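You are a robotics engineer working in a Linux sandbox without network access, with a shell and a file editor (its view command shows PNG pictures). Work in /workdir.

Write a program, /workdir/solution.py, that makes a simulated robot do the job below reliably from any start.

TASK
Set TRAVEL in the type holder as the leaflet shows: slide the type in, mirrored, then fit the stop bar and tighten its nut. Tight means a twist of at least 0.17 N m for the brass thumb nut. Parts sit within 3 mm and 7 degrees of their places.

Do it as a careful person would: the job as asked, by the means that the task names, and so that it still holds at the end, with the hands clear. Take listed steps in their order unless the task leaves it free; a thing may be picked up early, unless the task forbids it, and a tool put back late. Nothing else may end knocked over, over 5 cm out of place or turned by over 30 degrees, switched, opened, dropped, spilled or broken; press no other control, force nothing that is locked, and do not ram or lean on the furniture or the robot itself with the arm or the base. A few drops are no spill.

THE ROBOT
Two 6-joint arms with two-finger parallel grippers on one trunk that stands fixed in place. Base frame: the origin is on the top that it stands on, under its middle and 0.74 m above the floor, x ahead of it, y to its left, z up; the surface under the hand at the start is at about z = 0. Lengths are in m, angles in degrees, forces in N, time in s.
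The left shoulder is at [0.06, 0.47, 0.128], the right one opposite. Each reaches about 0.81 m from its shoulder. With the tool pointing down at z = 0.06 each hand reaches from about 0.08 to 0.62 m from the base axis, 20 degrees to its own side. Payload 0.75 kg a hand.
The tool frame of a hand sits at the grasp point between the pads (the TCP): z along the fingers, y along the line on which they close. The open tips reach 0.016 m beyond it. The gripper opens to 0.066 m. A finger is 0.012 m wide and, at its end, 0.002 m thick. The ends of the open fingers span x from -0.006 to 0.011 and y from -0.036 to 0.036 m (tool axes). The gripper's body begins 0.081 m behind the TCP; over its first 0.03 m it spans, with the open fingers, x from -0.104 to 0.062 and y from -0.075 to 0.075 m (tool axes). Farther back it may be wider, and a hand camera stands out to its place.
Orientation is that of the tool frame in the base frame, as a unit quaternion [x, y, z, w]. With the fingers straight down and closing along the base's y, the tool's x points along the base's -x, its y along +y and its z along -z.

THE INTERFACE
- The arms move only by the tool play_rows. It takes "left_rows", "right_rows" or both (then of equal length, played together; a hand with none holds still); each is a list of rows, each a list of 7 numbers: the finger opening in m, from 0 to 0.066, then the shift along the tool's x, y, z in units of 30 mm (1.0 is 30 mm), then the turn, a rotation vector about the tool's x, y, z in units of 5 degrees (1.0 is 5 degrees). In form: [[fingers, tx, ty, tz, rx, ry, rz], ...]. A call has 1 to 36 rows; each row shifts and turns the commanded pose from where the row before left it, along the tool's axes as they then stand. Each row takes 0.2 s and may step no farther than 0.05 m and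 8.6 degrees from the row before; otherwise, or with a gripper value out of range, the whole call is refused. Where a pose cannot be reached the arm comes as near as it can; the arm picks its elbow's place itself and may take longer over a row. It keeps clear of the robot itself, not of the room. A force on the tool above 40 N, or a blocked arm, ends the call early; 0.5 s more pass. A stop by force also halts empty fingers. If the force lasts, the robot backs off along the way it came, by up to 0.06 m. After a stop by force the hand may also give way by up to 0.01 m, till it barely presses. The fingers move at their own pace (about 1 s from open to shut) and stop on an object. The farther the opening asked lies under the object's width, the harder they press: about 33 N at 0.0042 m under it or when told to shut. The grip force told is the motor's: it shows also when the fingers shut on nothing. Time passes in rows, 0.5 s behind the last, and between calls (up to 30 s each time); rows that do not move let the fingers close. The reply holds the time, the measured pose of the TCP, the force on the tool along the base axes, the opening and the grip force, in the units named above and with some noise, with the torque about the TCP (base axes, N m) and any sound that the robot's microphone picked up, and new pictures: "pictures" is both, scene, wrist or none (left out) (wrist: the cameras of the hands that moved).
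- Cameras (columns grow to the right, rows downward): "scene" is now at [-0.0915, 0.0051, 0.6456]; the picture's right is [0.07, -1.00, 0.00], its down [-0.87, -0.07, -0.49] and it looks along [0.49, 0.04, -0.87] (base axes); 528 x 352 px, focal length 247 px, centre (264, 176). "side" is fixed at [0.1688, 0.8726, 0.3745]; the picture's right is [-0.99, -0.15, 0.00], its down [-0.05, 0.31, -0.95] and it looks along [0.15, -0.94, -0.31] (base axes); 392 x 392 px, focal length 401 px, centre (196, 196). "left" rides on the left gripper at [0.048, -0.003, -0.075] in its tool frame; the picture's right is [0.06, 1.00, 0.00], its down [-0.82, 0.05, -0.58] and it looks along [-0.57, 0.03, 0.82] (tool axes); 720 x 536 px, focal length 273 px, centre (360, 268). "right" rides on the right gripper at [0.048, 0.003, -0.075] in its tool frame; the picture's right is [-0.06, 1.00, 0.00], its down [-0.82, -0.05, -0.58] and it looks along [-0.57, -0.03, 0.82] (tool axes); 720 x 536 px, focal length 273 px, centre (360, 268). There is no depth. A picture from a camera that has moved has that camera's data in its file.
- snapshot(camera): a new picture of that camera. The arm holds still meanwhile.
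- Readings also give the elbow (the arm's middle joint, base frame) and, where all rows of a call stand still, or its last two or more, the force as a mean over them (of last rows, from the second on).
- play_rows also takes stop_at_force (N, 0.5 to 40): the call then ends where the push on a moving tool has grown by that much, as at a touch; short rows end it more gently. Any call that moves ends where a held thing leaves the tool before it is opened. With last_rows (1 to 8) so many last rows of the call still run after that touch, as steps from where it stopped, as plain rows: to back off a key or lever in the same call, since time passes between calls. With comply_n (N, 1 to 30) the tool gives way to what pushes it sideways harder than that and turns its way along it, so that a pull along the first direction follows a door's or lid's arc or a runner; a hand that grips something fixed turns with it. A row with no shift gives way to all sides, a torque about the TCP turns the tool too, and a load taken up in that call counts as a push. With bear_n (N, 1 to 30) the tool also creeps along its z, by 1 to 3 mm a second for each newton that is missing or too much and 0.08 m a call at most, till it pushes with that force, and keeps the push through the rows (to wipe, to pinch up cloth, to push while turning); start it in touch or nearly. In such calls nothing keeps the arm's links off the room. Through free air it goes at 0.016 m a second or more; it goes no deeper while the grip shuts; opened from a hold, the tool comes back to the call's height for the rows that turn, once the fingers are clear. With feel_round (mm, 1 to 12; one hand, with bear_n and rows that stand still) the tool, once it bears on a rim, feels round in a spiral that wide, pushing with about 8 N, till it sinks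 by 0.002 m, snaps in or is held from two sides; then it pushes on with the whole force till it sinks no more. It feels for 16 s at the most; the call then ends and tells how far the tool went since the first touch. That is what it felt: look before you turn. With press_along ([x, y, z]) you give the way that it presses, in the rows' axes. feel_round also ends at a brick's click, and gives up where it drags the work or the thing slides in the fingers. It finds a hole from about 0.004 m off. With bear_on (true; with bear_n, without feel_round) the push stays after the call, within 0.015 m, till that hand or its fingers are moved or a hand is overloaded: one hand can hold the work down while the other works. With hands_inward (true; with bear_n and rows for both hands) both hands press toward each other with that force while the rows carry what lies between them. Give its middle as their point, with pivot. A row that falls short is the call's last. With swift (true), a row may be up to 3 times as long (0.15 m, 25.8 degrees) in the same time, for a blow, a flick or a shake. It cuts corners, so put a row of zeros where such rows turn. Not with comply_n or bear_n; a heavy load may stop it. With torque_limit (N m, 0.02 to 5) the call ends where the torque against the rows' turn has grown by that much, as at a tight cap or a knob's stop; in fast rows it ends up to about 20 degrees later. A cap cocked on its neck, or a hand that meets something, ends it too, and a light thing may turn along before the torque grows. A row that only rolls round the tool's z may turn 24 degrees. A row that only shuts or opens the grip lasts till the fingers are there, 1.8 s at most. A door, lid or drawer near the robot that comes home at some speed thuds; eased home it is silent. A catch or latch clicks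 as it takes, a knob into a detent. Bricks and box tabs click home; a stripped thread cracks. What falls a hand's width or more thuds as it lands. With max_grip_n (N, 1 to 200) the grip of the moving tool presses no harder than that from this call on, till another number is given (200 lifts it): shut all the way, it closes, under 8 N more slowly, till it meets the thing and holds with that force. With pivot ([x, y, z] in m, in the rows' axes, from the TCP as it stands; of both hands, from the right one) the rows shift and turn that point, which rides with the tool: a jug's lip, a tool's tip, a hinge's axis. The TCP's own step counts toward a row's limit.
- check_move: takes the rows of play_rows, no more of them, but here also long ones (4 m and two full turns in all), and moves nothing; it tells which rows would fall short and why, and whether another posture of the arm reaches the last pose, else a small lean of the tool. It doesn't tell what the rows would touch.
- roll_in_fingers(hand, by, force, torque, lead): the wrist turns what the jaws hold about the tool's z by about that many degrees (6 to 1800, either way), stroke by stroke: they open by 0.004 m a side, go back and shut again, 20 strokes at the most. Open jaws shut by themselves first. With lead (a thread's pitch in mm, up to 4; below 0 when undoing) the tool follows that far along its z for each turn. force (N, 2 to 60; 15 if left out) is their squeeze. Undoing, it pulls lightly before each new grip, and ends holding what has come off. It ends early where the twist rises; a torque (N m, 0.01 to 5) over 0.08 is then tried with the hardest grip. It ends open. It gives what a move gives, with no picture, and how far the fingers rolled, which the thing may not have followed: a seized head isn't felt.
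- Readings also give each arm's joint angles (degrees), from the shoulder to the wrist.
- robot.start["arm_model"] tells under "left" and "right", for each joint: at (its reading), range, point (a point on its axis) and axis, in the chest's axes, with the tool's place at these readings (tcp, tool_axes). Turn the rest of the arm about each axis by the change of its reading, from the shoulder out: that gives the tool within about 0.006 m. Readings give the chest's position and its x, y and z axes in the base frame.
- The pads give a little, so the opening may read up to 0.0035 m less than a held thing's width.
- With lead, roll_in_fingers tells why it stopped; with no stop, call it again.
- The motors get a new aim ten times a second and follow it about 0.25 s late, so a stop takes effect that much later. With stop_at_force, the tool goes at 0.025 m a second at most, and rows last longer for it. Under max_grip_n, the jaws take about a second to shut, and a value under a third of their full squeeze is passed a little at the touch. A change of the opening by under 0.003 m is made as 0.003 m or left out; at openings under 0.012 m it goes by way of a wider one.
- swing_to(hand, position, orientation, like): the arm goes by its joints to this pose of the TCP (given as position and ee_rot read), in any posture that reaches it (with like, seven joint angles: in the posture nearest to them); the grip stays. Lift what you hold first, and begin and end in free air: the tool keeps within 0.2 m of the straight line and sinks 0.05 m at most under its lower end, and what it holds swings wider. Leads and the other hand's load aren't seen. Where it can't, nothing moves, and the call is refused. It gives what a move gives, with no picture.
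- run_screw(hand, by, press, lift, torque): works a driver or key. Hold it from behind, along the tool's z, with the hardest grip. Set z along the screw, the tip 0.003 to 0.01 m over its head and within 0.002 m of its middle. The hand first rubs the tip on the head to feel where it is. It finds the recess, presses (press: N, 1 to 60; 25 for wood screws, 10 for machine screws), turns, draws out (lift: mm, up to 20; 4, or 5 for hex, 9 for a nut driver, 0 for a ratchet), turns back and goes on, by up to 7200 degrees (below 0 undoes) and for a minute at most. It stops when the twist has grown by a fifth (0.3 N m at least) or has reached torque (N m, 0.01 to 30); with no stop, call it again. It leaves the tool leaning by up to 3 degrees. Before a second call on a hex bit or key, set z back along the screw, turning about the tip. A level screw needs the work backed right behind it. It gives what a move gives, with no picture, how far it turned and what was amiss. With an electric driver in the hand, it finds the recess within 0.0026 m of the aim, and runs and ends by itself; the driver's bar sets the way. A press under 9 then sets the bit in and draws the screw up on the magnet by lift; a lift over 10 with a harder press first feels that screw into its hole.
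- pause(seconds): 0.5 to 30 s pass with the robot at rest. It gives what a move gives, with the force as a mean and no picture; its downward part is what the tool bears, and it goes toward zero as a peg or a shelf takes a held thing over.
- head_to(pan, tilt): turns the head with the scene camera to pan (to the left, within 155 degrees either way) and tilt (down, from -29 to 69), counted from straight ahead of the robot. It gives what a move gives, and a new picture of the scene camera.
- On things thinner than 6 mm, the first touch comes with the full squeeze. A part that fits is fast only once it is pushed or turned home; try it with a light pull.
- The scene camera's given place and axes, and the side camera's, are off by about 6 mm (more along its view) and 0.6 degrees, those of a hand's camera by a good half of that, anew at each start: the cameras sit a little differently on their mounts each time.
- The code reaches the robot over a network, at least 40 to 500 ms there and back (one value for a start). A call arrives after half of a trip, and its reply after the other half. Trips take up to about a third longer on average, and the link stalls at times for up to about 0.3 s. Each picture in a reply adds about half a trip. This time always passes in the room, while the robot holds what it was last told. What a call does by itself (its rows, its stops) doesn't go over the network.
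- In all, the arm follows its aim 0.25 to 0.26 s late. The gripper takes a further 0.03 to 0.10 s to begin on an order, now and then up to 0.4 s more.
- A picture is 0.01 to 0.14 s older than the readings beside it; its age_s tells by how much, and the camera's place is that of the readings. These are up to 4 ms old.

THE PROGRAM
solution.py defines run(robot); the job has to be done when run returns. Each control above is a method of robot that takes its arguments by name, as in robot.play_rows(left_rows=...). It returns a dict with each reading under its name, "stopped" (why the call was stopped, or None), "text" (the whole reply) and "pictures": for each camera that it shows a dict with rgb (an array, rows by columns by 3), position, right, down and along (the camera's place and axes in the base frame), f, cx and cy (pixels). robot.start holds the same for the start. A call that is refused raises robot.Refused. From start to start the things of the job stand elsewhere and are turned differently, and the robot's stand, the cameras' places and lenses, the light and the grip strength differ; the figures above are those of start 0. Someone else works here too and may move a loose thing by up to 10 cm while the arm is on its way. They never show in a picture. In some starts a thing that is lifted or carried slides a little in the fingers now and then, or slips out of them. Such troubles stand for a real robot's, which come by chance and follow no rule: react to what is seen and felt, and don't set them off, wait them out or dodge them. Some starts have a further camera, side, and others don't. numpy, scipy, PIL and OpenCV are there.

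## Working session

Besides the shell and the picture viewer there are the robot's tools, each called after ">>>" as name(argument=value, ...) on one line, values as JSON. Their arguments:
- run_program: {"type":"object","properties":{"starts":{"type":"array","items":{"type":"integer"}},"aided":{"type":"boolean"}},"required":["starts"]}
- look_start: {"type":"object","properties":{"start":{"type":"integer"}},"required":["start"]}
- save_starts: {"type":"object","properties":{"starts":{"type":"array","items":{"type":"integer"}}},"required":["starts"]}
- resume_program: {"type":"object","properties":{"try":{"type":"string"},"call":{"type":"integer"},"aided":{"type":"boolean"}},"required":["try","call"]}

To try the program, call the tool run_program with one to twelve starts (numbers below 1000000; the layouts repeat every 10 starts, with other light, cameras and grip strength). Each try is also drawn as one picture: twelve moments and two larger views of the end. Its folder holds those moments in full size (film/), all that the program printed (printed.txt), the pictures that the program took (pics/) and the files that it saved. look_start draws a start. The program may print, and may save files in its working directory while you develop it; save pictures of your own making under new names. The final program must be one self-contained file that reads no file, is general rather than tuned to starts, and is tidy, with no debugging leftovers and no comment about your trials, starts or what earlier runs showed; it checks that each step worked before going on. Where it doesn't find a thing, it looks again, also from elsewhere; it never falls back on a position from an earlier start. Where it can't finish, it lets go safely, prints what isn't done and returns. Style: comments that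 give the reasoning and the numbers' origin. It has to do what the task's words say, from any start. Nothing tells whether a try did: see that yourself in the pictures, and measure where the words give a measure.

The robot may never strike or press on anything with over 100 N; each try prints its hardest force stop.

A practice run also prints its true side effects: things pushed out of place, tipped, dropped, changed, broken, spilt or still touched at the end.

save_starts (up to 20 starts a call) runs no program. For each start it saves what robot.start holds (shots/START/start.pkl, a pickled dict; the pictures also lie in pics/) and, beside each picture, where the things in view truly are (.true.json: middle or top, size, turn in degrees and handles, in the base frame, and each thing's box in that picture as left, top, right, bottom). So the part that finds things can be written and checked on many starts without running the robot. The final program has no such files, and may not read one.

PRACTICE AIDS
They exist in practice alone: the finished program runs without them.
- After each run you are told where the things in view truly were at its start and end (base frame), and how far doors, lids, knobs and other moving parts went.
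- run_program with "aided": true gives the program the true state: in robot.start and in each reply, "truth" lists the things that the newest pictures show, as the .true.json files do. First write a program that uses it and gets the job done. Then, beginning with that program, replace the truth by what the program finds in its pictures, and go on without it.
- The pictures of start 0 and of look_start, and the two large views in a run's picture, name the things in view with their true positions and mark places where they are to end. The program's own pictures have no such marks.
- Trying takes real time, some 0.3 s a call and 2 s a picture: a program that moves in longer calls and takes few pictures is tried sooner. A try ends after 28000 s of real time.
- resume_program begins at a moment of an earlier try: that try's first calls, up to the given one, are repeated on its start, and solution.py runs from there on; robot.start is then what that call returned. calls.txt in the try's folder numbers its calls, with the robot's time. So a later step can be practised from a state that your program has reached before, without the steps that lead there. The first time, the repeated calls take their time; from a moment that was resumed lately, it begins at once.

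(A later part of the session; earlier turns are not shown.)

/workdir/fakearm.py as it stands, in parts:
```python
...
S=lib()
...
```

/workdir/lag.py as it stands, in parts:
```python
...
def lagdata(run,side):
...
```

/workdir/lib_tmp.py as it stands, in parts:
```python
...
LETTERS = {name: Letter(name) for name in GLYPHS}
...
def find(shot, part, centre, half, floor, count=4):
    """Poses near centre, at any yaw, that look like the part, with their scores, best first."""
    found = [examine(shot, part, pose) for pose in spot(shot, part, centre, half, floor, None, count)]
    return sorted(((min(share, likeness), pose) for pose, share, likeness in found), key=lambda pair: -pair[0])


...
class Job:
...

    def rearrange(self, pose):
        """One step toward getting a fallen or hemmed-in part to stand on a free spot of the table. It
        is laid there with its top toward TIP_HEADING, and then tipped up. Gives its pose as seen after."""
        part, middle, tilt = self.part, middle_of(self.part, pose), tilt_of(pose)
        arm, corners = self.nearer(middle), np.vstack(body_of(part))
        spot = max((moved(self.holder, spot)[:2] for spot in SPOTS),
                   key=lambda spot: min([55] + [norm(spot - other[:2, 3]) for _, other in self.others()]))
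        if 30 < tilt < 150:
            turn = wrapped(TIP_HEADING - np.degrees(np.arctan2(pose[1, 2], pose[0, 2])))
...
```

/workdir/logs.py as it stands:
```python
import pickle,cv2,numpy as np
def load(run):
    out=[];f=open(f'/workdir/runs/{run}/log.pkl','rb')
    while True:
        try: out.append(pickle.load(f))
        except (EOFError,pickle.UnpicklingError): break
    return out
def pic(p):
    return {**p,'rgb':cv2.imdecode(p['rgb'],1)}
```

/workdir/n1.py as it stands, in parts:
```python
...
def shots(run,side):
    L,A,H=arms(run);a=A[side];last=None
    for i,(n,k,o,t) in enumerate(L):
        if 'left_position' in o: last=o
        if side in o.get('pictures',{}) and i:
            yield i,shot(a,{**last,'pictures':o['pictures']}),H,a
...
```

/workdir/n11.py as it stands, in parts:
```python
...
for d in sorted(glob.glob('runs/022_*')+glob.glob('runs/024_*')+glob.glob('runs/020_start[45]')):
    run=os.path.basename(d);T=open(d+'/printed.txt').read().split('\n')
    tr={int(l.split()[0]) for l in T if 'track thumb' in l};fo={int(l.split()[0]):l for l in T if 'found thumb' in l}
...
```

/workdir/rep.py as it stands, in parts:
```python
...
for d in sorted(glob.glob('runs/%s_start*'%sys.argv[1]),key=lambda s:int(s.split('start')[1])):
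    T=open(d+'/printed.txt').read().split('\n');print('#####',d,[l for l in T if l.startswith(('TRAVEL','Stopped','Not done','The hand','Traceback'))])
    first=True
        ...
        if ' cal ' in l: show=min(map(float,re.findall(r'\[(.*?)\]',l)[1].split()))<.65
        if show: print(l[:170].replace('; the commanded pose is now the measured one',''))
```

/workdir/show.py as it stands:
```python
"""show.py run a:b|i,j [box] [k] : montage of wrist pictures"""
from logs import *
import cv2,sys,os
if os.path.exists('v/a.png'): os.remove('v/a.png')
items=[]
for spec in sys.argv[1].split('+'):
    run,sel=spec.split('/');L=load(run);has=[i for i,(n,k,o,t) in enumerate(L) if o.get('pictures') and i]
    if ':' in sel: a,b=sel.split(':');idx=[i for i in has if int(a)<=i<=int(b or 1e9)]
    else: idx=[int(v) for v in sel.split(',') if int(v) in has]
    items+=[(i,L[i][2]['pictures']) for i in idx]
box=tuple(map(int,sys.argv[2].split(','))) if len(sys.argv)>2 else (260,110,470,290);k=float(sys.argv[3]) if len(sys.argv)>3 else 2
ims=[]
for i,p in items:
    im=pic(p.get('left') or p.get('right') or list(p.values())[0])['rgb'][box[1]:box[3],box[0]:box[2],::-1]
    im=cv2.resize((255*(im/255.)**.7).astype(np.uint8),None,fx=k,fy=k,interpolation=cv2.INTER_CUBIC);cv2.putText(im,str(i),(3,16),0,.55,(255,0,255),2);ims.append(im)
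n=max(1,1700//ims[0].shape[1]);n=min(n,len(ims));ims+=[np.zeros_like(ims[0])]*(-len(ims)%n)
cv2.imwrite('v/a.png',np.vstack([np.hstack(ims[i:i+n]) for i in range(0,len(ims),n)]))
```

>>> run_program(starts=[21,34], aided=true)

```text
start 21: the program ran to its end; ended at 2885 s after 928 calls; force stops 0; side effects: none; picture: runs/026_start21/film.png
truly, at the start (base frame, m): brass diamond ornament middle [0.284, 0.465, 0.014], turned -82.0 degrees; brass l letter middle [0.293, -0.053, 0.014], turned -83.0 degrees; brass e letter middle [0.291, 0.415, 0.014], turned -82.0 degrees; brass v letter middle [0.219, 0.455, 0.014], turned -82.0 degrees; brass a letter middle [0.238, -0.06, 0.014], turned -83.0 degrees; brass r letter middle [0.357, 0.424, 0.014], turned -82.0 degrees; brass t letter middle [0.35, 0.474, 0.014], turned -82.0 degrees; brass diamond ornament middle [0.349, -0.046, 0.014], turned -83.0 degrees; blank type spacer middle [0.244, -0.109, 0.014], turned -83.0 degrees; black stop bar middle [0.414, -0.063, 0.009], turned 7.0 degrees; brass thumb nut middle [0.359, -0.095, 0.012], turned -173.0 degrees; terrazzo candle base middle [0.33, -0.445, 0.064], turned -90.0 degrees; candle holder leaflet middle [0.605, -0.445, 0.133], turned -90.0 degrees; green saucer bead middle [0.446, -0.625, 0.016], turned -90.0 degrees; teal drum bead middle [0.374, -0.265, 0.02], turned -90.0 degrees; beeswax candle middle [0.374, -0.697, 0.051], turned -90.0 degrees
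truly, at the end (base frame, m): brass diamond ornament middle [0.33, 0.167, 0.024], turned -90.0 degrees; brass l letter middle [0.33, 0.272, 0.024], turned -90.0 degrees; brass e letter middle [0.33, 0.256, 0.024], turned -90.0 degrees; brass v letter middle [0.33, 0.239, 0.024], turned -90.0 degrees; brass a letter middle [0.33, 0.219, 0.024], turned -90.0 degrees; brass r letter middle [0.33, 0.2, 0.024], turned -90.0 degrees; brass t letter middle [0.33, 0.183, 0.024], turned -90.0 degrees; brass diamond ornament middle [0.33, 0.286, 0.024], turned -90.0 degrees; blank type spacer middle [0.291, 0.025, 0.006], turned 95.0 degrees; black stop bar middle [0.414, -0.063, 0.009], turned 7.0 degrees; brass thumb nut middle [0.359, -0.095, 0.012], turned -173.0 degrees; brass k letter middle [0.226, 0.406, 0.014], turned -82.0 degrees; green type tray middle [0.307, 0.442, 0.004], turned -82.0 degrees; wooden ball bead middle [0.302, -0.265, 0.023], turned -90.0 degrees; pink saucer bead middle [0.23, -0.265, 0.016], turned -90.0 degrees; teal drum bead middle [0.302, -0.193, 0.02], turned -90.0 degrees
..............................................................................................................................................................................................................................................................................................................................................................................................................................................................................................................................................................................................................................................................................................................................................................................................................................................................................................................................................................................................................................................................................................................................................................................................................................................................................................................................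.....................................................................................................................................................................................................................................................................................................................................................................................................................................................................................................................................................................................................................................................................................................................................................................................................................................................................................................................................................................................................................................................................................................................................................................................................................................................................

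start 34: the program ran to its end; ended at 1448 s after 309 calls; force stops 0; side effects: none; picture: runs/026_start34/film.png
truly, at the start (base frame, m): brass diamond ornament middle [0.321, 0.386, 0.014], turned -84.0 degrees; brass l letter middle [0.301, -0.08, 0.014], turned -88.0 degrees; brass e letter middle [0.327, 0.336, 0.014], turned -84.0 degrees; brass v letter middle [0.256, 0.379, 0.014], turned -84.0 degrees; brass a letter middle [0.245, -0.082, 0.014], turned -88.0 degrees; brass r letter middle [0.392, 0.343, 0.014], turned -84.0 degrees; brass t letter middle [0.387, 0.393, 0.014], turned -84.0 degrees; brass diamond ornament middle [0.357, -0.078, 0.014], turned -88.0 degrees; blank type spacer middle [0.247, -0.132, 0.014], turned -88.0 degrees; black stop bar middle [0.42, -0.101, 0.009], turned 2.0 degrees; brass thumb nut middle [0.363, -0.128, 0.012], turned -178.0 degrees; blue type tray middle [0.331, -0.104, 0.004], turned -88.0 degrees; brass p letter middle [0.303, -0.13, 0.014], turned -88.0 degrees; steel type holder middle [0.33, 0.132, 0.02], turned -90.0 degrees; brass k letter middle [0.261, 0.33, 0.014], turned -84.0 degrees; wooden ball bead middle [0.374, -0.243, 0.023], turned -90.0 degrees
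truly, at the end (base frame, m): brass diamond ornament middle [0.321, 0.386, 0.014], turned -84.0 degrees; brass l letter middle [0.301, -0.08, 0.014], turned -88.0 degrees; brass e letter middle [0.327, 0.336, 0.014], turned -84.0 degrees; brass v letter middle [0.256, 0.379, 0.014], turned -84.0 degrees; brass a letter middle [0.245, -0.082, 0.014], turned -88.0 degrees; brass r letter middle [0.392, 0.343, 0.014], turned -84.0 degrees; brass t letter middle [0.387, 0.393, 0.014], turned -84.0 degrees; brass diamond ornament middle [0.344, -0.003, 0.007], turned 72.0 degrees; blank type spacer middle [0.247, -0.132, 0.014], turned -88.0 degrees; black stop bar middle [0.42, -0.101, 0.009], turned 2.0 degrees; brass thumb nut middle [0.363, -0.128, 0.012], turned -178.0 degrees; brass k letter middle [0.261, 0.33, 0.014], turned -84.0 degrees; green type tray middle [0.343, 0.363, 0.004], turned -84.0 degrees; pink saucer bead middle [0.23, -0.243, 0.016], turned -90.0 degrees; pink saucer bead middle [0.23, -0.315, 0.016], turned -90.0 degrees; teal drum bead middle [0.302, -0.243, 0.02], turned -90.0 degrees
....................................................................................................................................................................................................................................................................................................................................................................................................................................................................................................................................................................................................................................................................................................................................................................................................................................................................................................................................................................................................................................................................................................................................................................................................................................................................................................................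...............................................................................................................................................................................................................................................................................................................................................................................................................................................................................................................................................................................................................................................................................................................................................................................................................................................................................................................................................................................................................................................................................................................................................................................................................................................................................
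```

```bash
cd /workdir && cat > rep2.py <<'E'
"""rep2.py NNN : recovery report"""
import sys,glob
for d in sorted(glob.glob('runs/%s*'%sys.argv[1])):
    print('#####',d)
    for l in open(d+'/printed.txt'):
        if any(w in l for w in ('TROUBLE','TRUTH',' inspect','rearrange','gripped','Stopped','TRAVEL','Traceback','Error','cpu','==')+tuple(sys.argv[2:])):
            print(l.strip().split(' time:')[0][:190].replace('; the commanded pose is now the measured one','').replace('array',''))
E
python rep2.py 026 | cut -c1-170 | head -120
```

```text
##### runs/026_start21
27 == ornament
33    TROUBLE the right arm was stopped: stopped in row 6 (right hand): the held thing left the tool right [338.72 -49.03  62.06] 0.0
95 == L
103    TROUBLE DROP at [309.24  -4.15] local [ -10.48 -181.96    0.  ] left [320.57  16.95  61.84] 24.0
143    inspect 4 [304.89 -42.38   8.93] 90 0.84
143    TRUTH [315. -39.  12.] tilt 90 | got (([304.89, -42.38,   8.93]), 90) False
143    rearrange right 576 90 -127 [304.89 -42.38   6.  ] -170 20 63 20
147    gripped 19.8 [ 1.82 -0.8  -0.54]
159    inspect 4 [237.08 102.59   6.56] 90 0.93
159    TRUTH [246. 106.   8.] tilt 90 | got (([237.08, 102.59,   6.56]), 90) False
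159    rearrange left 1 90 -3 [237.08 102.59   6.56] 153 33 -30 45
165    gripped 22.9 [1.05 1.17 0.17]
175    inspect 4 [234.33 101.85   8.64] 4 0.89
175    TRUTH [243. 106.  10.] tilt 0 | got (([234.33, 101.85,   8.64]), 4) False
175    rearrange left 576 4 0 [234.33 101.85   6.  ] 150 0 150 0
180    gripped 22.9 [-0.95 -0.33  0.49]
190    TRUTH [247. 107.  10.] tilt 0 | got (([237.49, 102.95,   9.65]), 0) True
198    TROUBLE the left arm was stopped: stopped in row 4 (left hand): the held thing left the tool left [322.71  77.87  36.36] 0.0
210    inspect 4 [312.62  78.36  22.49] 1 0.82
210    TRUTH [322.  83.  24.] tilt 0 | got (([312.62,  78.36,  22.49]), 1) False
210    rearrange left 576 1 -38 [312.62  78.36  18.99] 10 0 -28 0
217    gripped 13.9 [-1.55  3.36 -5.1 ]
228    TRUTH [246. 105.  10.] tilt 0 | got (([236.77, 101.29,   9.55]), 0) True
253    TROUBLE the L jams in the channel left [322.27  75.69  34.58] 17.8
264    inspect 4 [321.44  74.3   22.44] 3 0.82
264    TRUTH [331.  80.  24.] tilt 0 | got (([321.44,  74.3 ,  22.44]), 3) False
264    rearrange left 576 3 -33 [321.44  74.3   18.94] 90 0 57 0
272    gripped 22.9 [-0.5   1.56 -3.04]
283    TRUTH [247. 108.  10.] tilt 0 | got (([238.  , 103.89,   9.42]), 0) True
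314 == E
325    TROUBLE DROP at [315.13 124.9 ] local [ -6.02 -52.58   0.  ] left [318.83  99.31  62.87] 24.9
363    inspect 4 [340.45 150.75  32.45] 87 0.84
363    TRUTH [349. 156.  34.] tilt 90 | got (([340.45, 150.75,  32.45]), 87) False
363    rearrange left 412 87 88 [340.45 150.75  28.95] 60 0 148 0
372    gripped 15.2 [ 0.45  0.39 -2.  ]
385    inspect 4 [239.47 104.44  11.04] 90 0.94
385    TRUTH [248. 108.  12.] tilt 90 | got (([239.47, 104.44,  11.04]), 90) False
385    rearrange left 1 90 5 [239.47 104.44  11.04] 145 33 -30 45
389    gripped 15.2 [-0.27  0.19  0.37]
399    TRUTH [242. 107.  10.] tilt 0 | got (([232.97, 103.86,   9.37]), 0) True
435 == V
451    TROUBLE DROP at [303.38 127.57] local [-17.81 -49.93   0.  ] left [309.66 103.98  64.2 ] 27.900000000000002
489    inspect 4 [309.26 194.83  29.27] 92 0.87
489    TRUTH [317. 199.  31.] tilt 90 | got (([309.26, 194.83,  29.27]), 92) False
489    rearrange left 576 92 149 [309.26 194.83  25.77] 0 0 149 0
494    gripped 23.1 [-0.02 -1.06 -0.16]
507    inspect 4 [236.94 103.74   8.52] 89 0.94
507    TRUTH [246. 107.  10.] tilt 90 | got (([236.94, 103.74,   8.52]), 89) False
507    rearrange left 1 89 0 [236.94 103.74   8.52] 150 33 -30 45
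512    gripped 23.1 [ 0.12 -0.04  0.39]
522    TRUTH [243. 107.  10.] tilt 0 | got (([233.35, 103.32,   9.6 ]), 0) True
556 == A
566    TROUBLE DROP at [256.   -39.95] local [ -63.52 -217.91    0.  ] left [274.69 -24.09  64.32] 28.8
607 == R
617    TROUBLE DROP at [323.67 224.89] local [ 1.34 47.65  0.  ] left [319.82 201.55  61.72] 27.3
653 == T
665    TROUBLE DROP at [329.04  97.37] local [  7.81 -80.61   0.  ] left [328.24  72.83  63.36] 26.0
703    inspect 4 [324.19  94.2   21.06] 93 0.83
703    TRUTH [333.  99.  23.] tilt 90 | got (([324.19,  94.2 ,  21.06]), 93) False
703    rearrange left 196 93 -12 [324.19  94.2   17.56] 70 0 58 0
708    gripped 19.8 [ 0.91 -1.49  0.61]
719    inspect 4 [236.38  99.65   7.71] 89 0.94
719    TRUTH [246. 103.   9.] tilt 90 | got (([236.38,  99.65,   7.71]), 89) False
719    rearrange left 1 89 1 [236.38  99.65   7.71] 149 33 -30 45
724    gripped 22.9 [-0.18 -1.1  -0.49]
734    TRUTH [244. 107.  10.] tilt 0 | got (([235.23, 104.41,  10.36]), 0) True
767 == ornament
777    TROUBLE DROP at [286.7  415.07] local [-37.53 236.97   0.  ] left [292.43 387.88  63.44] 22.9
809 == spacer
819    TROUBLE DROP at [292.16  15.33] local [ -28.18 -162.61    0.  ] right [304.37  35.25  64.63] 32.800000000000004
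832    TRUTH [291.  25.   6.] tilt 90 | got None False
832    TROUBLE the spacer is nowhere to be seen left [385.9  173.87  69.79] 66.0
860    TRUTH [291.  25.   6.] tilt 90 | got (([321.92, 142.18,   8.44]), 0) True
862    TROUBLE the spacer is not where it should be left [320.33 142.66  62.85] 66.0
878    TRUTH [291.  25.   6.] tilt 90 | got (([321.45, 139.81,  10.35]), 0) True
880    TROUBLE the spacer is not where it should be left [320.53 139.65  62.63] 66.0
893    TROUBLE the spacer is not where it was left [279.04  25.81  62.11] 29.9
905    TROUBLE the spacer is not where it was left [283.88  25.62  63.77] 29.9
913    TROUBLE the spacer is not where it was left [281.46  29.31  61.23] 29.9
925    TRUTH [291.  25.   6.] tilt 90 | got None False
Stopped, as the spacer is nowhere to be seen.
cpu 190.022180808
##### runs/026_start34
27 == ornament
34    TROUBLE DROP at [353.91   6.81] local [  11.14 -130.1     0.  ] right [346.63  31.14  62.16] 32.800000000000004
73    TROUBLE the right hand cannot reach [406.  10.  70.] right [358.12  51.01  73.04] 65.8
112    TROUBLE the right hand cannot reach [406.  12.  70.] right [359.42  52.85  70.4 ] 65.8
151    TROUBLE the right hand cannot reach [406.  12.  70.] right [357.16  52.48  69.36] 65.8
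190    TROUBLE the right hand cannot reach [406.  10.  70.] right [356.39  50.34  69.53] 65.8
229    TROUBLE the right hand cannot reach [406.  10.  70.] right [356.81  49.76  69.15] 65.8
268    TROUBLE the right hand cannot reach [406.  10.  70.] right [356.35  50.47  69.65] 65.8
Stopped, as the right hand cannot reach [406.  10.  70.].
cpu 145.900529006
```

```bash
cd /workdir && sed -n '/^ 1[5-9][0-9] /p;/^ 2[0-6][0-9] /p' runs/026_start21/printed.txt | grep -v "holder \[" | cut -c1-150 | head -70; sed -n '/^ 8[1-9][0-9] /p;/^ 9[0-6][0-9] /p' runs/026_start21/printed.txt | grep -v "holder \[" | cut -c1-130 | head -50
```

```text
 159       lump [237.91 102.41   6.  ] 0.57
 159       costs [-21827, -21804, -21792]
 159    inspect 4 [237.08 102.59   6.56] 90 0.93
 159    TRUTH [246. 106.   8.] tilt 90 | got (array([237.08, 102.59,   6.56]), 90) False
 159    rearrange left 1 90 -3 [237.08 102.59   6.56] 153 33 -30 45
 165    gripped 22.9 [1.05 1.17 0.17]
 175       lump [233.91 102.41   6.  ] 0.48
 175       costs [-17289, -17288, -17284]
 175    inspect 4 [234.33 101.85   8.64] 4 0.89
 175    TRUTH [243. 106.  10.] tilt 0 | got (array([234.33, 101.85,   8.64]), 4) False
 175    rearrange left 576 4 0 [234.33 101.85   6.  ] 150 0 150 0
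 180    gripped 22.9 [-0.95 -0.33  0.49]
 190       lump [237.91 102.41   6.  ] 0.49
 190       standing 2 [237.49 102.95  -0.85]
 190    TRUTH [247. 107.  10.] tilt 0 | got (array([237.49, 102.95,   9.65]), 0) True
 192    look left L [0.21 0.19 0.57] 0.1 0.9
 193       track L [ 0.26  0.24 -0.22] [-0.01 -0.02 -0.37] 1.0
 195    width -1.5 32.9
 197       track L [0.97 2.13 0.17] [ 1.37 -2.39 -0.11] 0.96
 198    TROUBLE the left arm was stopped: stopped in row 4 (left hand): the held thing left the tool; the commanded pose is now the measured one left 
 205 found L [312.46  77.25   9.94] 6 0.99
 210       lump [312.46  77.25  20.  ] 0.49
 210       costs [-13560, -13557, -13553]
 210    inspect 4 [312.62  78.36  22.49] 1 0.82
 210    TRUTH [322.  83.  24.] tilt 0 | got (array([312.62,  78.36,  22.49]), 1) False
 210    rearrange left 576 1 -38 [312.62  78.36  18.99] 10 0 -28 0
 217    gripped 13.9 [-1.55  3.36 -5.1 ]
 228       lump [236.11 100.88   6.  ] 0.5
 228       standing 4 [236.77 101.29  -0.95]
 228    TRUTH [246. 105.  10.] tilt 0 | got (array([236.77, 101.29,   9.55]), 0) True
 229    look left L [-0.03 -0.07  0.74] 0.1 0.99
 230       track L [-0.05  0.42 -0.05] [-0.01 -0.03  0.1 ] 0.99
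 238    width -1.5 33.2
 240       track L [ 0.86 -0.43  0.26] [ 0.27 -2.99 -0.03] 0.94
 249       settle 7 [ 0.48  0.75 -0.99] [-0.02  0.06  0.06]
 250    down [-1.92  0.83 -3.57]
 253       slide -97.0 [-1.4   4.11 -8.58]
 253    TROUBLE the L jams in the channel left [322.27  75.69  34.58] 17.8 time: 793.3
 259 found L [321.31  73.7   10.06] -1 0.98
 264       lump [321.31  73.71  18.  ] 0.48
 264       costs [-13612, -13594, -13580]
 264    inspect 4 [321.44  74.3   22.44] 3 0.82
 264    TRUTH [331.  80.  24.] tilt 0 | got (array([321.44,  74.3 ,  22.44]), 3) False
 264    rearrange left 576 3 -33 [321.44  74.3   18.94] 90 0 57 0
 812    look right spacer [ 0.42 -1.53 -1.17] 0.1 1.0
 813       track spacer [-0.07  0.39 -1.18] [ 0.03 -0.03  0.18] 1.0
 816    width -1.1 32.6
 819    TROUBLE DROP at [292.16  15.33] local [ -28.18 -162.61    0.  ] right [304.37  35.25  64.63] 32.800000000000004 time: 2423
 827 found spacer [338.71 165.68  18.89] 90 0.81
 832    TRUTH [291.  25.   6.] tilt 90 | got None False
 832    TROUBLE the spacer is nowhere to be seen left [385.9  173.87  69.79] 66.0 time: 2481.3
 845 found K [220.79 402.79   3.34] 7 0.99
 850 found P [ 287.33 -106.15    3.06] 7 0.98
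 851 found thumb nut [348.79 -99.8    4.81] 0 1.0
 851 found stop bar [403.18 -67.97   2.98] 96 0.98
 855 found spacer [323.56 142.64  -2.15] 89 0.84
 855       lump [201. 429.  12.] 0.36
 855       lump [197. 467.  12.] 0.33
 855       lump [259. 395.  12.] 0.31
 855       lump [169. 375.  12.] 0.3
 855       lump [209. 499.  12.] 0.29
 855       lump [277. 525.  12.] 0.28
 855       lump [243. 503.  12.] 0.25
 855       lump [295. 399.  12.] 0.25
 855       lump [183. 499.  12.] 0.21
 855       lump [325. 487.  12.] 0.2
 855       lump [347. 513.  12.] 0.44
 855       lump [379. 523.  12.] 0.42
 855       lump [419. 519.  12.] 0.38
 855       lump [399. 491.  12.] 0.35
 855       lump [291. 511.  12.] 0.27
 855       lump [333. 485.  12.] 0.23
 855       lump [275. 409.  12.] 0.23
 855       lump [293. 481.  12.] 0.23
 855       lump [465. 437.  12.] 0.21
 855       lump [439. 499.  12.] 0.2
 855       lump [179. 289.  12.] 0.29
 855       lump [201. 413.  12.] 0.29
 855       lump [255. 387.  12.] 0.24
 855       lump [325. 339.  12.] 0.21
 855       lump [405. 403.  12.] 0.28
 855       lump [337. 395.  12.] 0.23
 855       lump [299. 389.  12.] 0.23
 855       lump [351. 361.  12.] 0.2
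 855       lump [281.  23.  12.] 0.56
 855       lump [281.  21.  12.] 0.55
 855       lump [281.  25.  12.] 0.48
 855       lump [169.  39.  12.] 0.34
 860       standing 2 [321.92 142.18  -1.06]
 860    TRUTH [291.  25.   6.] tilt 90 | got (array([321.92, 142.18,   8.44]), 0) True
 862       track spacer [3.45 5.18 0.69] [ 0.01 -0.    6.47] 0.43
 862    TROUBLE the spacer is not where it should be left [320.33 142.66  62.85] 66.0 time: 2605.3
 873 found spacer [323.39 142.49  -2.86] 90 0.81
 878       standing 2 [321.45 139.81   0.85]
```

```bash
cd /workdir && python show.py 026_start21/169:176+026_start21/204:211+026_start21/258:265 280,170,440,310 1.3
```

```text
(no output)
```

View /workdir/v/a.png

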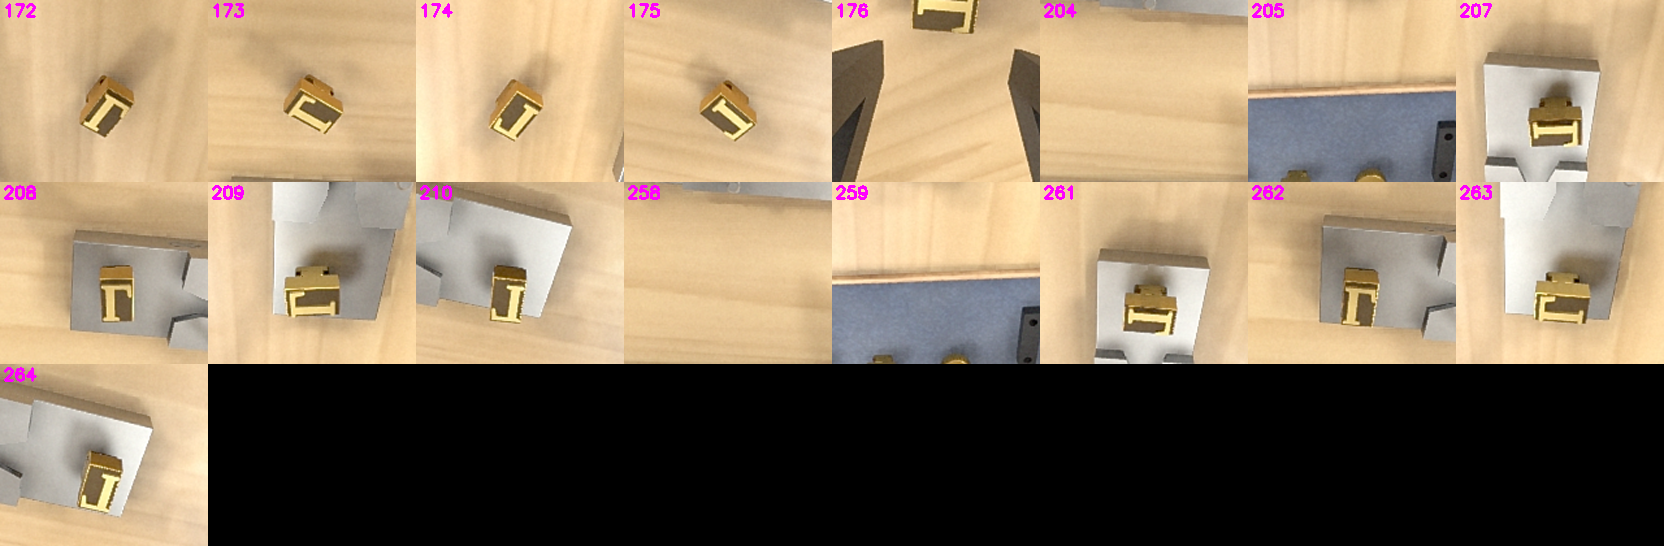

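```bash
cd /workdir && cat n1.py | head -30; cat lag.py | head -40; cat > g4.py <<'E'
from n1 import *
S.note=lambda *a:None
sh={i:s for i,s,H,a in shots('026_start21','left')}
for ids,p in (((172,173,174,175),(233.9,102.4,-1)),((207,208,209,210),(312.5,77.3,12.5))):
  for i in ids:
    print(i,[ (dz,[round(s,2) for s,_ in S.find(sh[i],S.LETTERS['L'],np.array(p[:2]),12,p[2]+dz)][:2]) for dz in (-6,-3,0,3,6)])
E
python g4.py
```

```text
from fakearm import *
import cv2
def shots(run,side):
    L,A,H=arms(run);a=A[side];last=None
    for i,(n,k,o,t) in enumerate(L):
        if 'left_position' in o: last=o
        if side in o.get('pictures',{}) and i:
            yield i,shot(a,{**last,'pictures':o['pictures']}),H,a
if __name__=='__main__':
  ims=[]
  for run,want in (('019_start1',(407,)),('019_start2',(373,378,385,442,457,550)),('019_start0',(391,464,418))):
    for i,sh,H,a in shots(run,'left'):
        if i not in want: continue
        P=np.linalg.inv(H)@a.pose
        onl=P[1,3]<-70
        c=(H@S.at(0 if onl else 19,-100 if onl else -43))[:2,3]
        if i==391: c=np.array([335.2,55.7])
        fl=13 if (onl or i==391) else P[2,3]-8
        f=S.find(sh,S.NUT,c,8,fl);print(run,i,P[:3,3],[(round(s,2),p[:3,3]) for s,p in f])
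        N=np.linalg.inv(sh.camera())@f[0][1]
        c=sh.project(S.moved(N,[0,0,12]))
        idx,uv,ac,shown=S.find_edges(sh,S.NUT.outline,N,2)
        im=draw(sh,[],(c[0]-56,c[1]-56,c[0]+56,c[1]+56),3,.8)[:330,:330]
        im2=draw(sh,[(S.NUT.outline.points[shown],N)],(c[0]-56,c[1]-56,c[0]+56,c[1]+56),3,.8)[:330,:330]
        ims.append(np.vstack([im,im2]))
  cv2.imwrite('v/a.png',np.vstack([np.hstack(ims[:5]),np.hstack(ims[5:10])]))
from fakearm import *
def lagdata(run,side):
    L=load(run);a=mkarm(L[0][2],side);aim=pickle.load(open(f'/workdir/runs/{run}/cal.pkl','rb')).get(side+'_aim',a.q.copy());cmd=a.chain(aim)[0];aim0=aim;out=[dict(i=0,n=0,q0=a.q,q=a.q,aims=np.array([aim]),J=a.chain(a.q)[1],w=0,t=0,f=0)];way=np.zeros(6)
    for i,(n,kw,o,t) in enumerate(L):
        if not i or 'time' not in o or n=='snapshot':continue
        rows=kw.get(side+'_rows');q0=a.q.copy();aims=[aim]
        if rows:
            for r in rows:
                cmd=cmd@S.motion(np.array(r[1:4])*30,np.radians(np.array(r[4:])*5));aim=a.solve(a.chain,cmd,aim);aims.append(aim)
        a.read(o)
        if rows and(o['stopped'] or 'out of reach' in o['text']): cmd=a.chain(a.q)[0];aim=a.q.copy();continue
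        if rows: out.append(dict(i=i,n=len(rows),q0=q0,q=a.q.copy(),aims=np.array(aims),J=a.chain(a.q)[1],w=a.width,t=o['time'],f=o[side+'_contact_force']))
    return out
if __name__=='__main__':
    D=lagdata('008_start3','left')
    for d in D[18:]:
        print('%3d %2d'%(d['i'],d['n']),'lag',' '.join('%5.2f'%v for v in np.degrees(d['q']-d['aims'][-1])),'| dq',' '.join('%6.2f'%v for v in np.degrees(d['q']-d['q0'])),'| daim',' '.join('%6.2f'%v for v in np.degrees(d['aims'][-1]-d['aims'][0])[:3]),'| lever %4.0f %4.0f'%tuple(d['J'][2,1:3]))
172 [(-6, [np.float64(0.8), np.float64(0.8)]), (-3, [np.float64(0.79), np.float64(0.78)]), (0, [np.float64(0.79), np.float64(0.78)]), (3, [np.float64(0.75), np.float64(0.74)]), (6, [np.float64(0.74), np.float64(0.69)])]
173 [(-6, [np.float64(0.69), np.float64(0.56)]), (-3, [np.float64(0.66), np.float64(0.59)]), (0, [np.float64(0.6), np.float64(0.56)]), (3, [np.float64(0.57), np.float64(0.53)]), (6, [np.float64(0.55), np.float64(0.52)])]
174 [(-6, [np.float64(0.74), np.float64(0.7)]), (-3, [np.float64(0.71), np.float64(0.7)]), (0, [np.float64(0.7), np.float64(0.65)]), (3, [np.float64(0.7), np.float64(0.61)]), (6, [np.float64(0.69), np.float64(0.61)])]
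175 [(-6, [np.float64(0.81), np.float64(0.7)]), (-3, [np.float64(0.83), np.float64(0.69)]), (0, [np.float64(0.82), np.float64(0.68)]), (3, [np.float64(0.83), np.float64(0.66)]), (6, [np.float64(0.8), np.float64(0.65)])]
207 [(-6, [np.float64(0.85), np.float64(0.77)]), (-3, [np.float64(0.77), np.float64(0.76)]), (0, [np.float64(0.78), np.float64(0.74)]), (3, [np.float64(0.77), np.float64(0.72)]), (6, [np.float64(0.75), np.float64(0.69)])]
208 [(-6, [np.float64(0.8), np.float64(0.72)]), (-3, [np.float64(0.79), np.float64(0.72)]), (0, [np.float64(0.76), np.float64(0.72)]), (3, [np.float64(0.76), np.float64(0.71)]), (6, [np.float64(0.75), np.float64(0.71)])]
209 [(-6, [np.float64(0.68), np.float64(0.45)]), (-3, [np.float64(0.66), np.float64(0.43)]), (0, [np.float64(0.64), np.float64(0.41)]), (3, [np.float64(0.62), np.float64(0.41)]), (6, [np.float64(0.61), np.float64(0.39)])]
210 [(-6, [np.float64(0.76), np.float64(0.17)]), (-3, [np.float64(0.75), np.float64(0.2)]), (0, [np.float64(0.75), np.float64(0.19)]), (3, [np.float64(0.72), np.float64(0.13)]), (6, [np.float64(0.68), np.float64(-0.03)])]
```

```bash
cd /workdir && cat > g5.py <<'E'
from lag import *
D=lagdata(sys.argv[1],'left');a,b=map(int,sys.argv[2:4])
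for d in D:
    if a<=d['i']<=b: print('%3d %2d'%(d['i'],d['n']),'lag',' '.join('%5.2f'%v for v in np.degrees(d['q']-d['aims'][-1])),'| dq',' '.join('%6.1f'%v for v in np.degrees(d['q']-d['q0'])),'| w %4.1f'%d['w'],d['f'])
E
python g5.py 026_start21 209 255
```

```text
209 22 lag  0.51  0.33 -0.39 -0.04  0.03  0.12 | dq   -8.6   -2.2    4.4    0.1   -1.2  -99.2 | w 65.8 [2.6, -4.5, 1.4]
210 19 lag  0.53 -0.77  0.15 -0.10  0.20  0.20 | dq   -1.5   10.6  -18.1   -0.3    6.7  -81.2 | w 65.8 [-3.1, 3.9, -0.2]
211 36 lag  0.01  0.64 -0.78 -0.28  0.32 -0.15 | dq    4.4   -2.9    7.0    0.3   -3.7  178.0 | w 25.7 [2.8, -2.5, 0.3]
212  6 lag  0.01  0.82 -0.99 -0.33  0.60  0.00 | dq    0.1   -0.1    0.2   -0.0    0.1    6.8 | w 25.7 [3.0, -4.0, -1.1]
213  6 lag -0.07 -0.92 -0.77  0.02  0.41  0.47 | dq   -0.0    1.3    2.9    0.1   -4.5   -0.1 | w 25.7 [0.7, -0.3, 1.9]
214  4 lag -0.00 -0.76 -0.50 -0.16  0.41  0.24 | dq    0.1    0.6    0.2   -0.5    0.3    0.1 | w 25.7 [-0.7, 1.0, 1.5]
215  1 lag  0.30 -0.53 -0.06 -0.44  0.60  0.17 | dq   -0.0    0.2   -0.2    0.0    0.0   -0.0 | w 25.7 [-1.5, 3.1, 0.3]
216  8 lag  0.30 -0.69 -0.99 -0.40  0.60  0.07 | dq   -0.0    1.0    0.8    0.1   -2.8   -0.1 | w 25.7 [1.6, 0.0, 2.4]
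217  5 lag  0.33 -0.65 -0.95 -0.46  0.62  0.12 | dq    0.0    0.0    0.0   -0.1    0.0    0.0 | w 13.9 [1.0, -0.2, 6.3]
218  5 lag  0.28  0.92  0.09 -0.15  0.28  0.09 | dq   -0.0   -3.0   -3.9    0.3    6.2   -0.1 | w 13.9 [0.6, 0.4, -2.7]
219  9 lag -0.10  0.42 -0.28 -0.30 -0.03  0.37 | dq    7.3  -10.7   16.8   -0.4   -5.8  -30.4 | w 13.9 [1.2, -4.0, -0.7]
220  4 lag  0.58 -0.68 -0.48 -0.59  0.09  0.60 | dq    0.0    4.1    3.3   -0.1   -6.9    0.1 | w 13.9 [-0.5, -0.6, 0.8]
221  6 lag  0.68 -0.78 -0.72 -0.72  0.16  0.68 | dq   -0.0    0.6    0.3   -0.0   -0.8    0.0 | w 13.9 [-0.5, -0.1, 0.5]
222  2 lag  0.23  0.17 -0.14 -0.57  0.65  0.09 | dq   -0.1    0.0   -0.3   -0.0    0.7   -0.0 | w 13.9 [-0.5, 0.6, -1.1]
223  5 lag  0.27  0.12 -0.17 -0.50  0.48  0.21 | dq    0.0   -0.0   -0.0    0.1   -0.2    0.1 | w 27.9 [0.3, 2.0, -1.3]
224  6 lag  0.27  0.30  0.42 -0.64  0.03  0.50 | dq    0.0   -4.2   -3.7   -0.2    7.4    0.4 | w 27.9 [0.1, 0.5, -1.8]
225 28 lag  0.11 -0.51 -0.17 -0.40  0.46 -0.17 | dq    2.9    6.3  -12.1    0.4    5.7  120.1 | w 66.0 [-0.8, 2.1, 0.1]
226 22 lag  0.16  0.54 -0.63 -0.56  0.16  0.79 | dq    3.6  -10.6   16.5   -0.2   -5.7  -86.1 | w 66.0 [2.1, -3.6, 0.2]
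227 22 lag  0.73  0.17 -0.74 -0.23  0.33  0.42 | dq   -9.4   -4.1    5.6    0.3   -1.3 -100.0 | w 66.0 [0.8, -3.6, -0.6]
228 19 lag  0.71 -1.02  0.49 -0.31  0.20  0.50 | dq   -3.0    9.3  -13.6   -0.1    3.9  -82.6 | w 66.0 [-1.8, 3.1, -0.7]
229 33 lag  0.10  0.17 -0.27 -0.50  0.43 -0.14 | dq    5.9   -0.9    3.8   -0.1   -2.2  148.1 | w 33.9 [1.1, 0.2, -0.9]
230  7 lag  0.72 -1.02 -0.57 -0.64  0.55  0.33 | dq   -0.1    3.3    2.6   -0.2   -6.2    0.2 | w 27.9 [0.3, 0.3, 0.5]
231  6 lag  0.78 -1.06 -0.65 -0.69  0.43  0.75 | dq   -0.0    1.3    1.1    0.0   -2.5    0.2 | w 27.9 [-0.3, -1.1, 1.6]
232  3 lag  0.65 -1.04 -0.33 -0.44 -0.14  0.51 | dq   -0.2    0.1    0.4    0.4   -0.5   -0.4 | w 27.9 [-0.3, -0.8, 0.9]
233  1 lag -0.12 -0.79  0.22 -0.22  0.15  0.17 | dq   -0.0    0.3   -0.7   -0.1    0.7   -0.0 | w 27.9 [-1.3, 3.9, 0.3]
234  2 lag  0.01  0.48 -0.77 -0.18  0.47  0.24 | dq    0.3   -0.3    0.1   -0.1    0.2    0.1 | w 27.9 [2.4, -4.0, -0.4]
235  3 lag  0.60 -0.86 -0.58 -0.19  0.20  0.07 | dq   -0.2    0.1    0.5   -0.0   -0.5   -0.1 | w 27.9 [-0.1, -1.1, 1.3]
236  2 lag -0.15 -0.69 -0.44 -0.49  0.35  0.19 | dq   -0.1    0.2    0.1   -0.4    0.4    0.0 | w 27.9 [-1.0, 1.5, 0.8]
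237  2 lag -0.23  0.57  0.10 -0.55  0.35  0.05 | dq   -0.0   -0.2   -0.0    0.3   -0.2   -0.1 | w 27.9 [0.8, 0.9, -1.5]
238  5 lag -0.15  0.58 -0.05 -0.35  0.48  0.15 | dq    0.1    0.0   -0.1    0.2    0.1    0.1 | w 13.9 [0.2, -0.8, 0.0]
239  7 lag  0.18  0.81 -0.00 -0.41  0.20  0.26 | dq    0.0   -4.1   -4.5    0.0    8.2    0.2 | w 13.9 [0.3, -0.3, -3.0]
240  7 lag  0.57 -0.44 -0.05 -0.27  0.35 -0.17 | dq   -8.0   10.7  -17.4    0.3    6.5   18.9 | w 13.9 [-1.9, 3.7, -0.7]
241  6 lag  0.67 -0.77 -0.63 -0.39  0.34  0.69 | dq   -1.1    3.0    1.2    2.8   -2.9   -1.8 | w 13.9 [-0.1, -0.4, 0.5]
242  5 lag  0.68 -1.11 -0.11 -0.25 -0.06  0.56 | dq   -0.0   -0.0    0.8   -0.0   -0.5   -0.2 | w 13.9 [0.3, -1.1, 0.7]
243  3 lag  0.48 -0.68  0.11 -0.20  0.24  0.17 | dq   -0.3    0.6   -0.7   -0.2    0.5    0.0 | w 13.9 [-2.7, 3.8, -0.3]
244  2 lag -0.16  0.44 -0.51 -0.14  0.11  0.37 | dq    0.1    0.0    0.0    0.1   -0.1   -0.3 | w 13.9 [1.8, -3.9, -1.2]
245  2 lag -0.14  0.46 -0.58 -0.08  0.16  0.03 | dq    0.1   -0.0    0.2    0.0    0.0   -0.1 | w 13.9 [2.7, -2.6, -1.5]
246  1 lag  0.20  0.42 -0.46 -0.23  0.20  0.01 | dq   -0.0   -0.1    0.1   -0.2    0.1   -0.1 | w 13.9 [1.4, -1.5, -1.0]
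247  1 lag -0.17 -0.28 -0.13 -0.07  0.33 -0.10 | dq   -0.0    0.1   -0.2    0.6    0.1    0.3 | w 13.9 [-0.9, 1.2, 0.1]
248  1 lag -0.06  0.53 -0.48  0.01  0.52  0.17 | dq    0.2   -0.0    0.1   -0.2    0.1    0.1 | w 13.9 [0.8, -1.4, -0.6]
249  2 lag  0.73 -0.23 -0.55 -0.22  0.54  0.46 | dq    0.0    0.0   -0.0   -0.4   -0.1   -0.1 | w 13.9 [-0.6, -1.3, -0.3]
250  4 lag  0.60 -0.66 -0.74 -0.43  0.55  0.17 | dq   -0.3   -0.1    0.2    0.1   -0.6    0.0 | w 13.9 [1.3, -2.4, 0.1]
251  2 lag  0.26  0.55 -0.13 -0.05  0.63 -0.05 | dq   -0.1   -0.0   -0.2    0.3    0.4   -0.2 | w 13.9 [-0.9, 1.4, -2.1]
252  5 lag  0.30  0.51 -0.28 -0.35  0.62  0.10 | dq    0.0   -0.0   -0.1   -0.3   -0.0    0.2 | w 17.8 [-0.2, 1.0, -1.3]
253  3 lag -0.00  0.92 -1.41 -0.14  1.01 -0.38 | dq    1.3   -1.5    1.9   -2.8   -2.3    1.5 | w 17.8 [3.7, -4.3, -1.0]
254  2 lag  0.39  0.42 -0.13 -0.39  0.38  0.11 | dq    0.0   -0.0   -0.0   -0.0    0.0    0.0 | w 17.8 [0.6, -0.4, -1.3]
255  4 lag  0.31  0.47  0.45 -0.09  0.15  0.04 | dq   -0.0   -2.5   -2.6    0.3    4.4   -0.0 | w 17.8 [-0.1, -1.1, -2.5]
```

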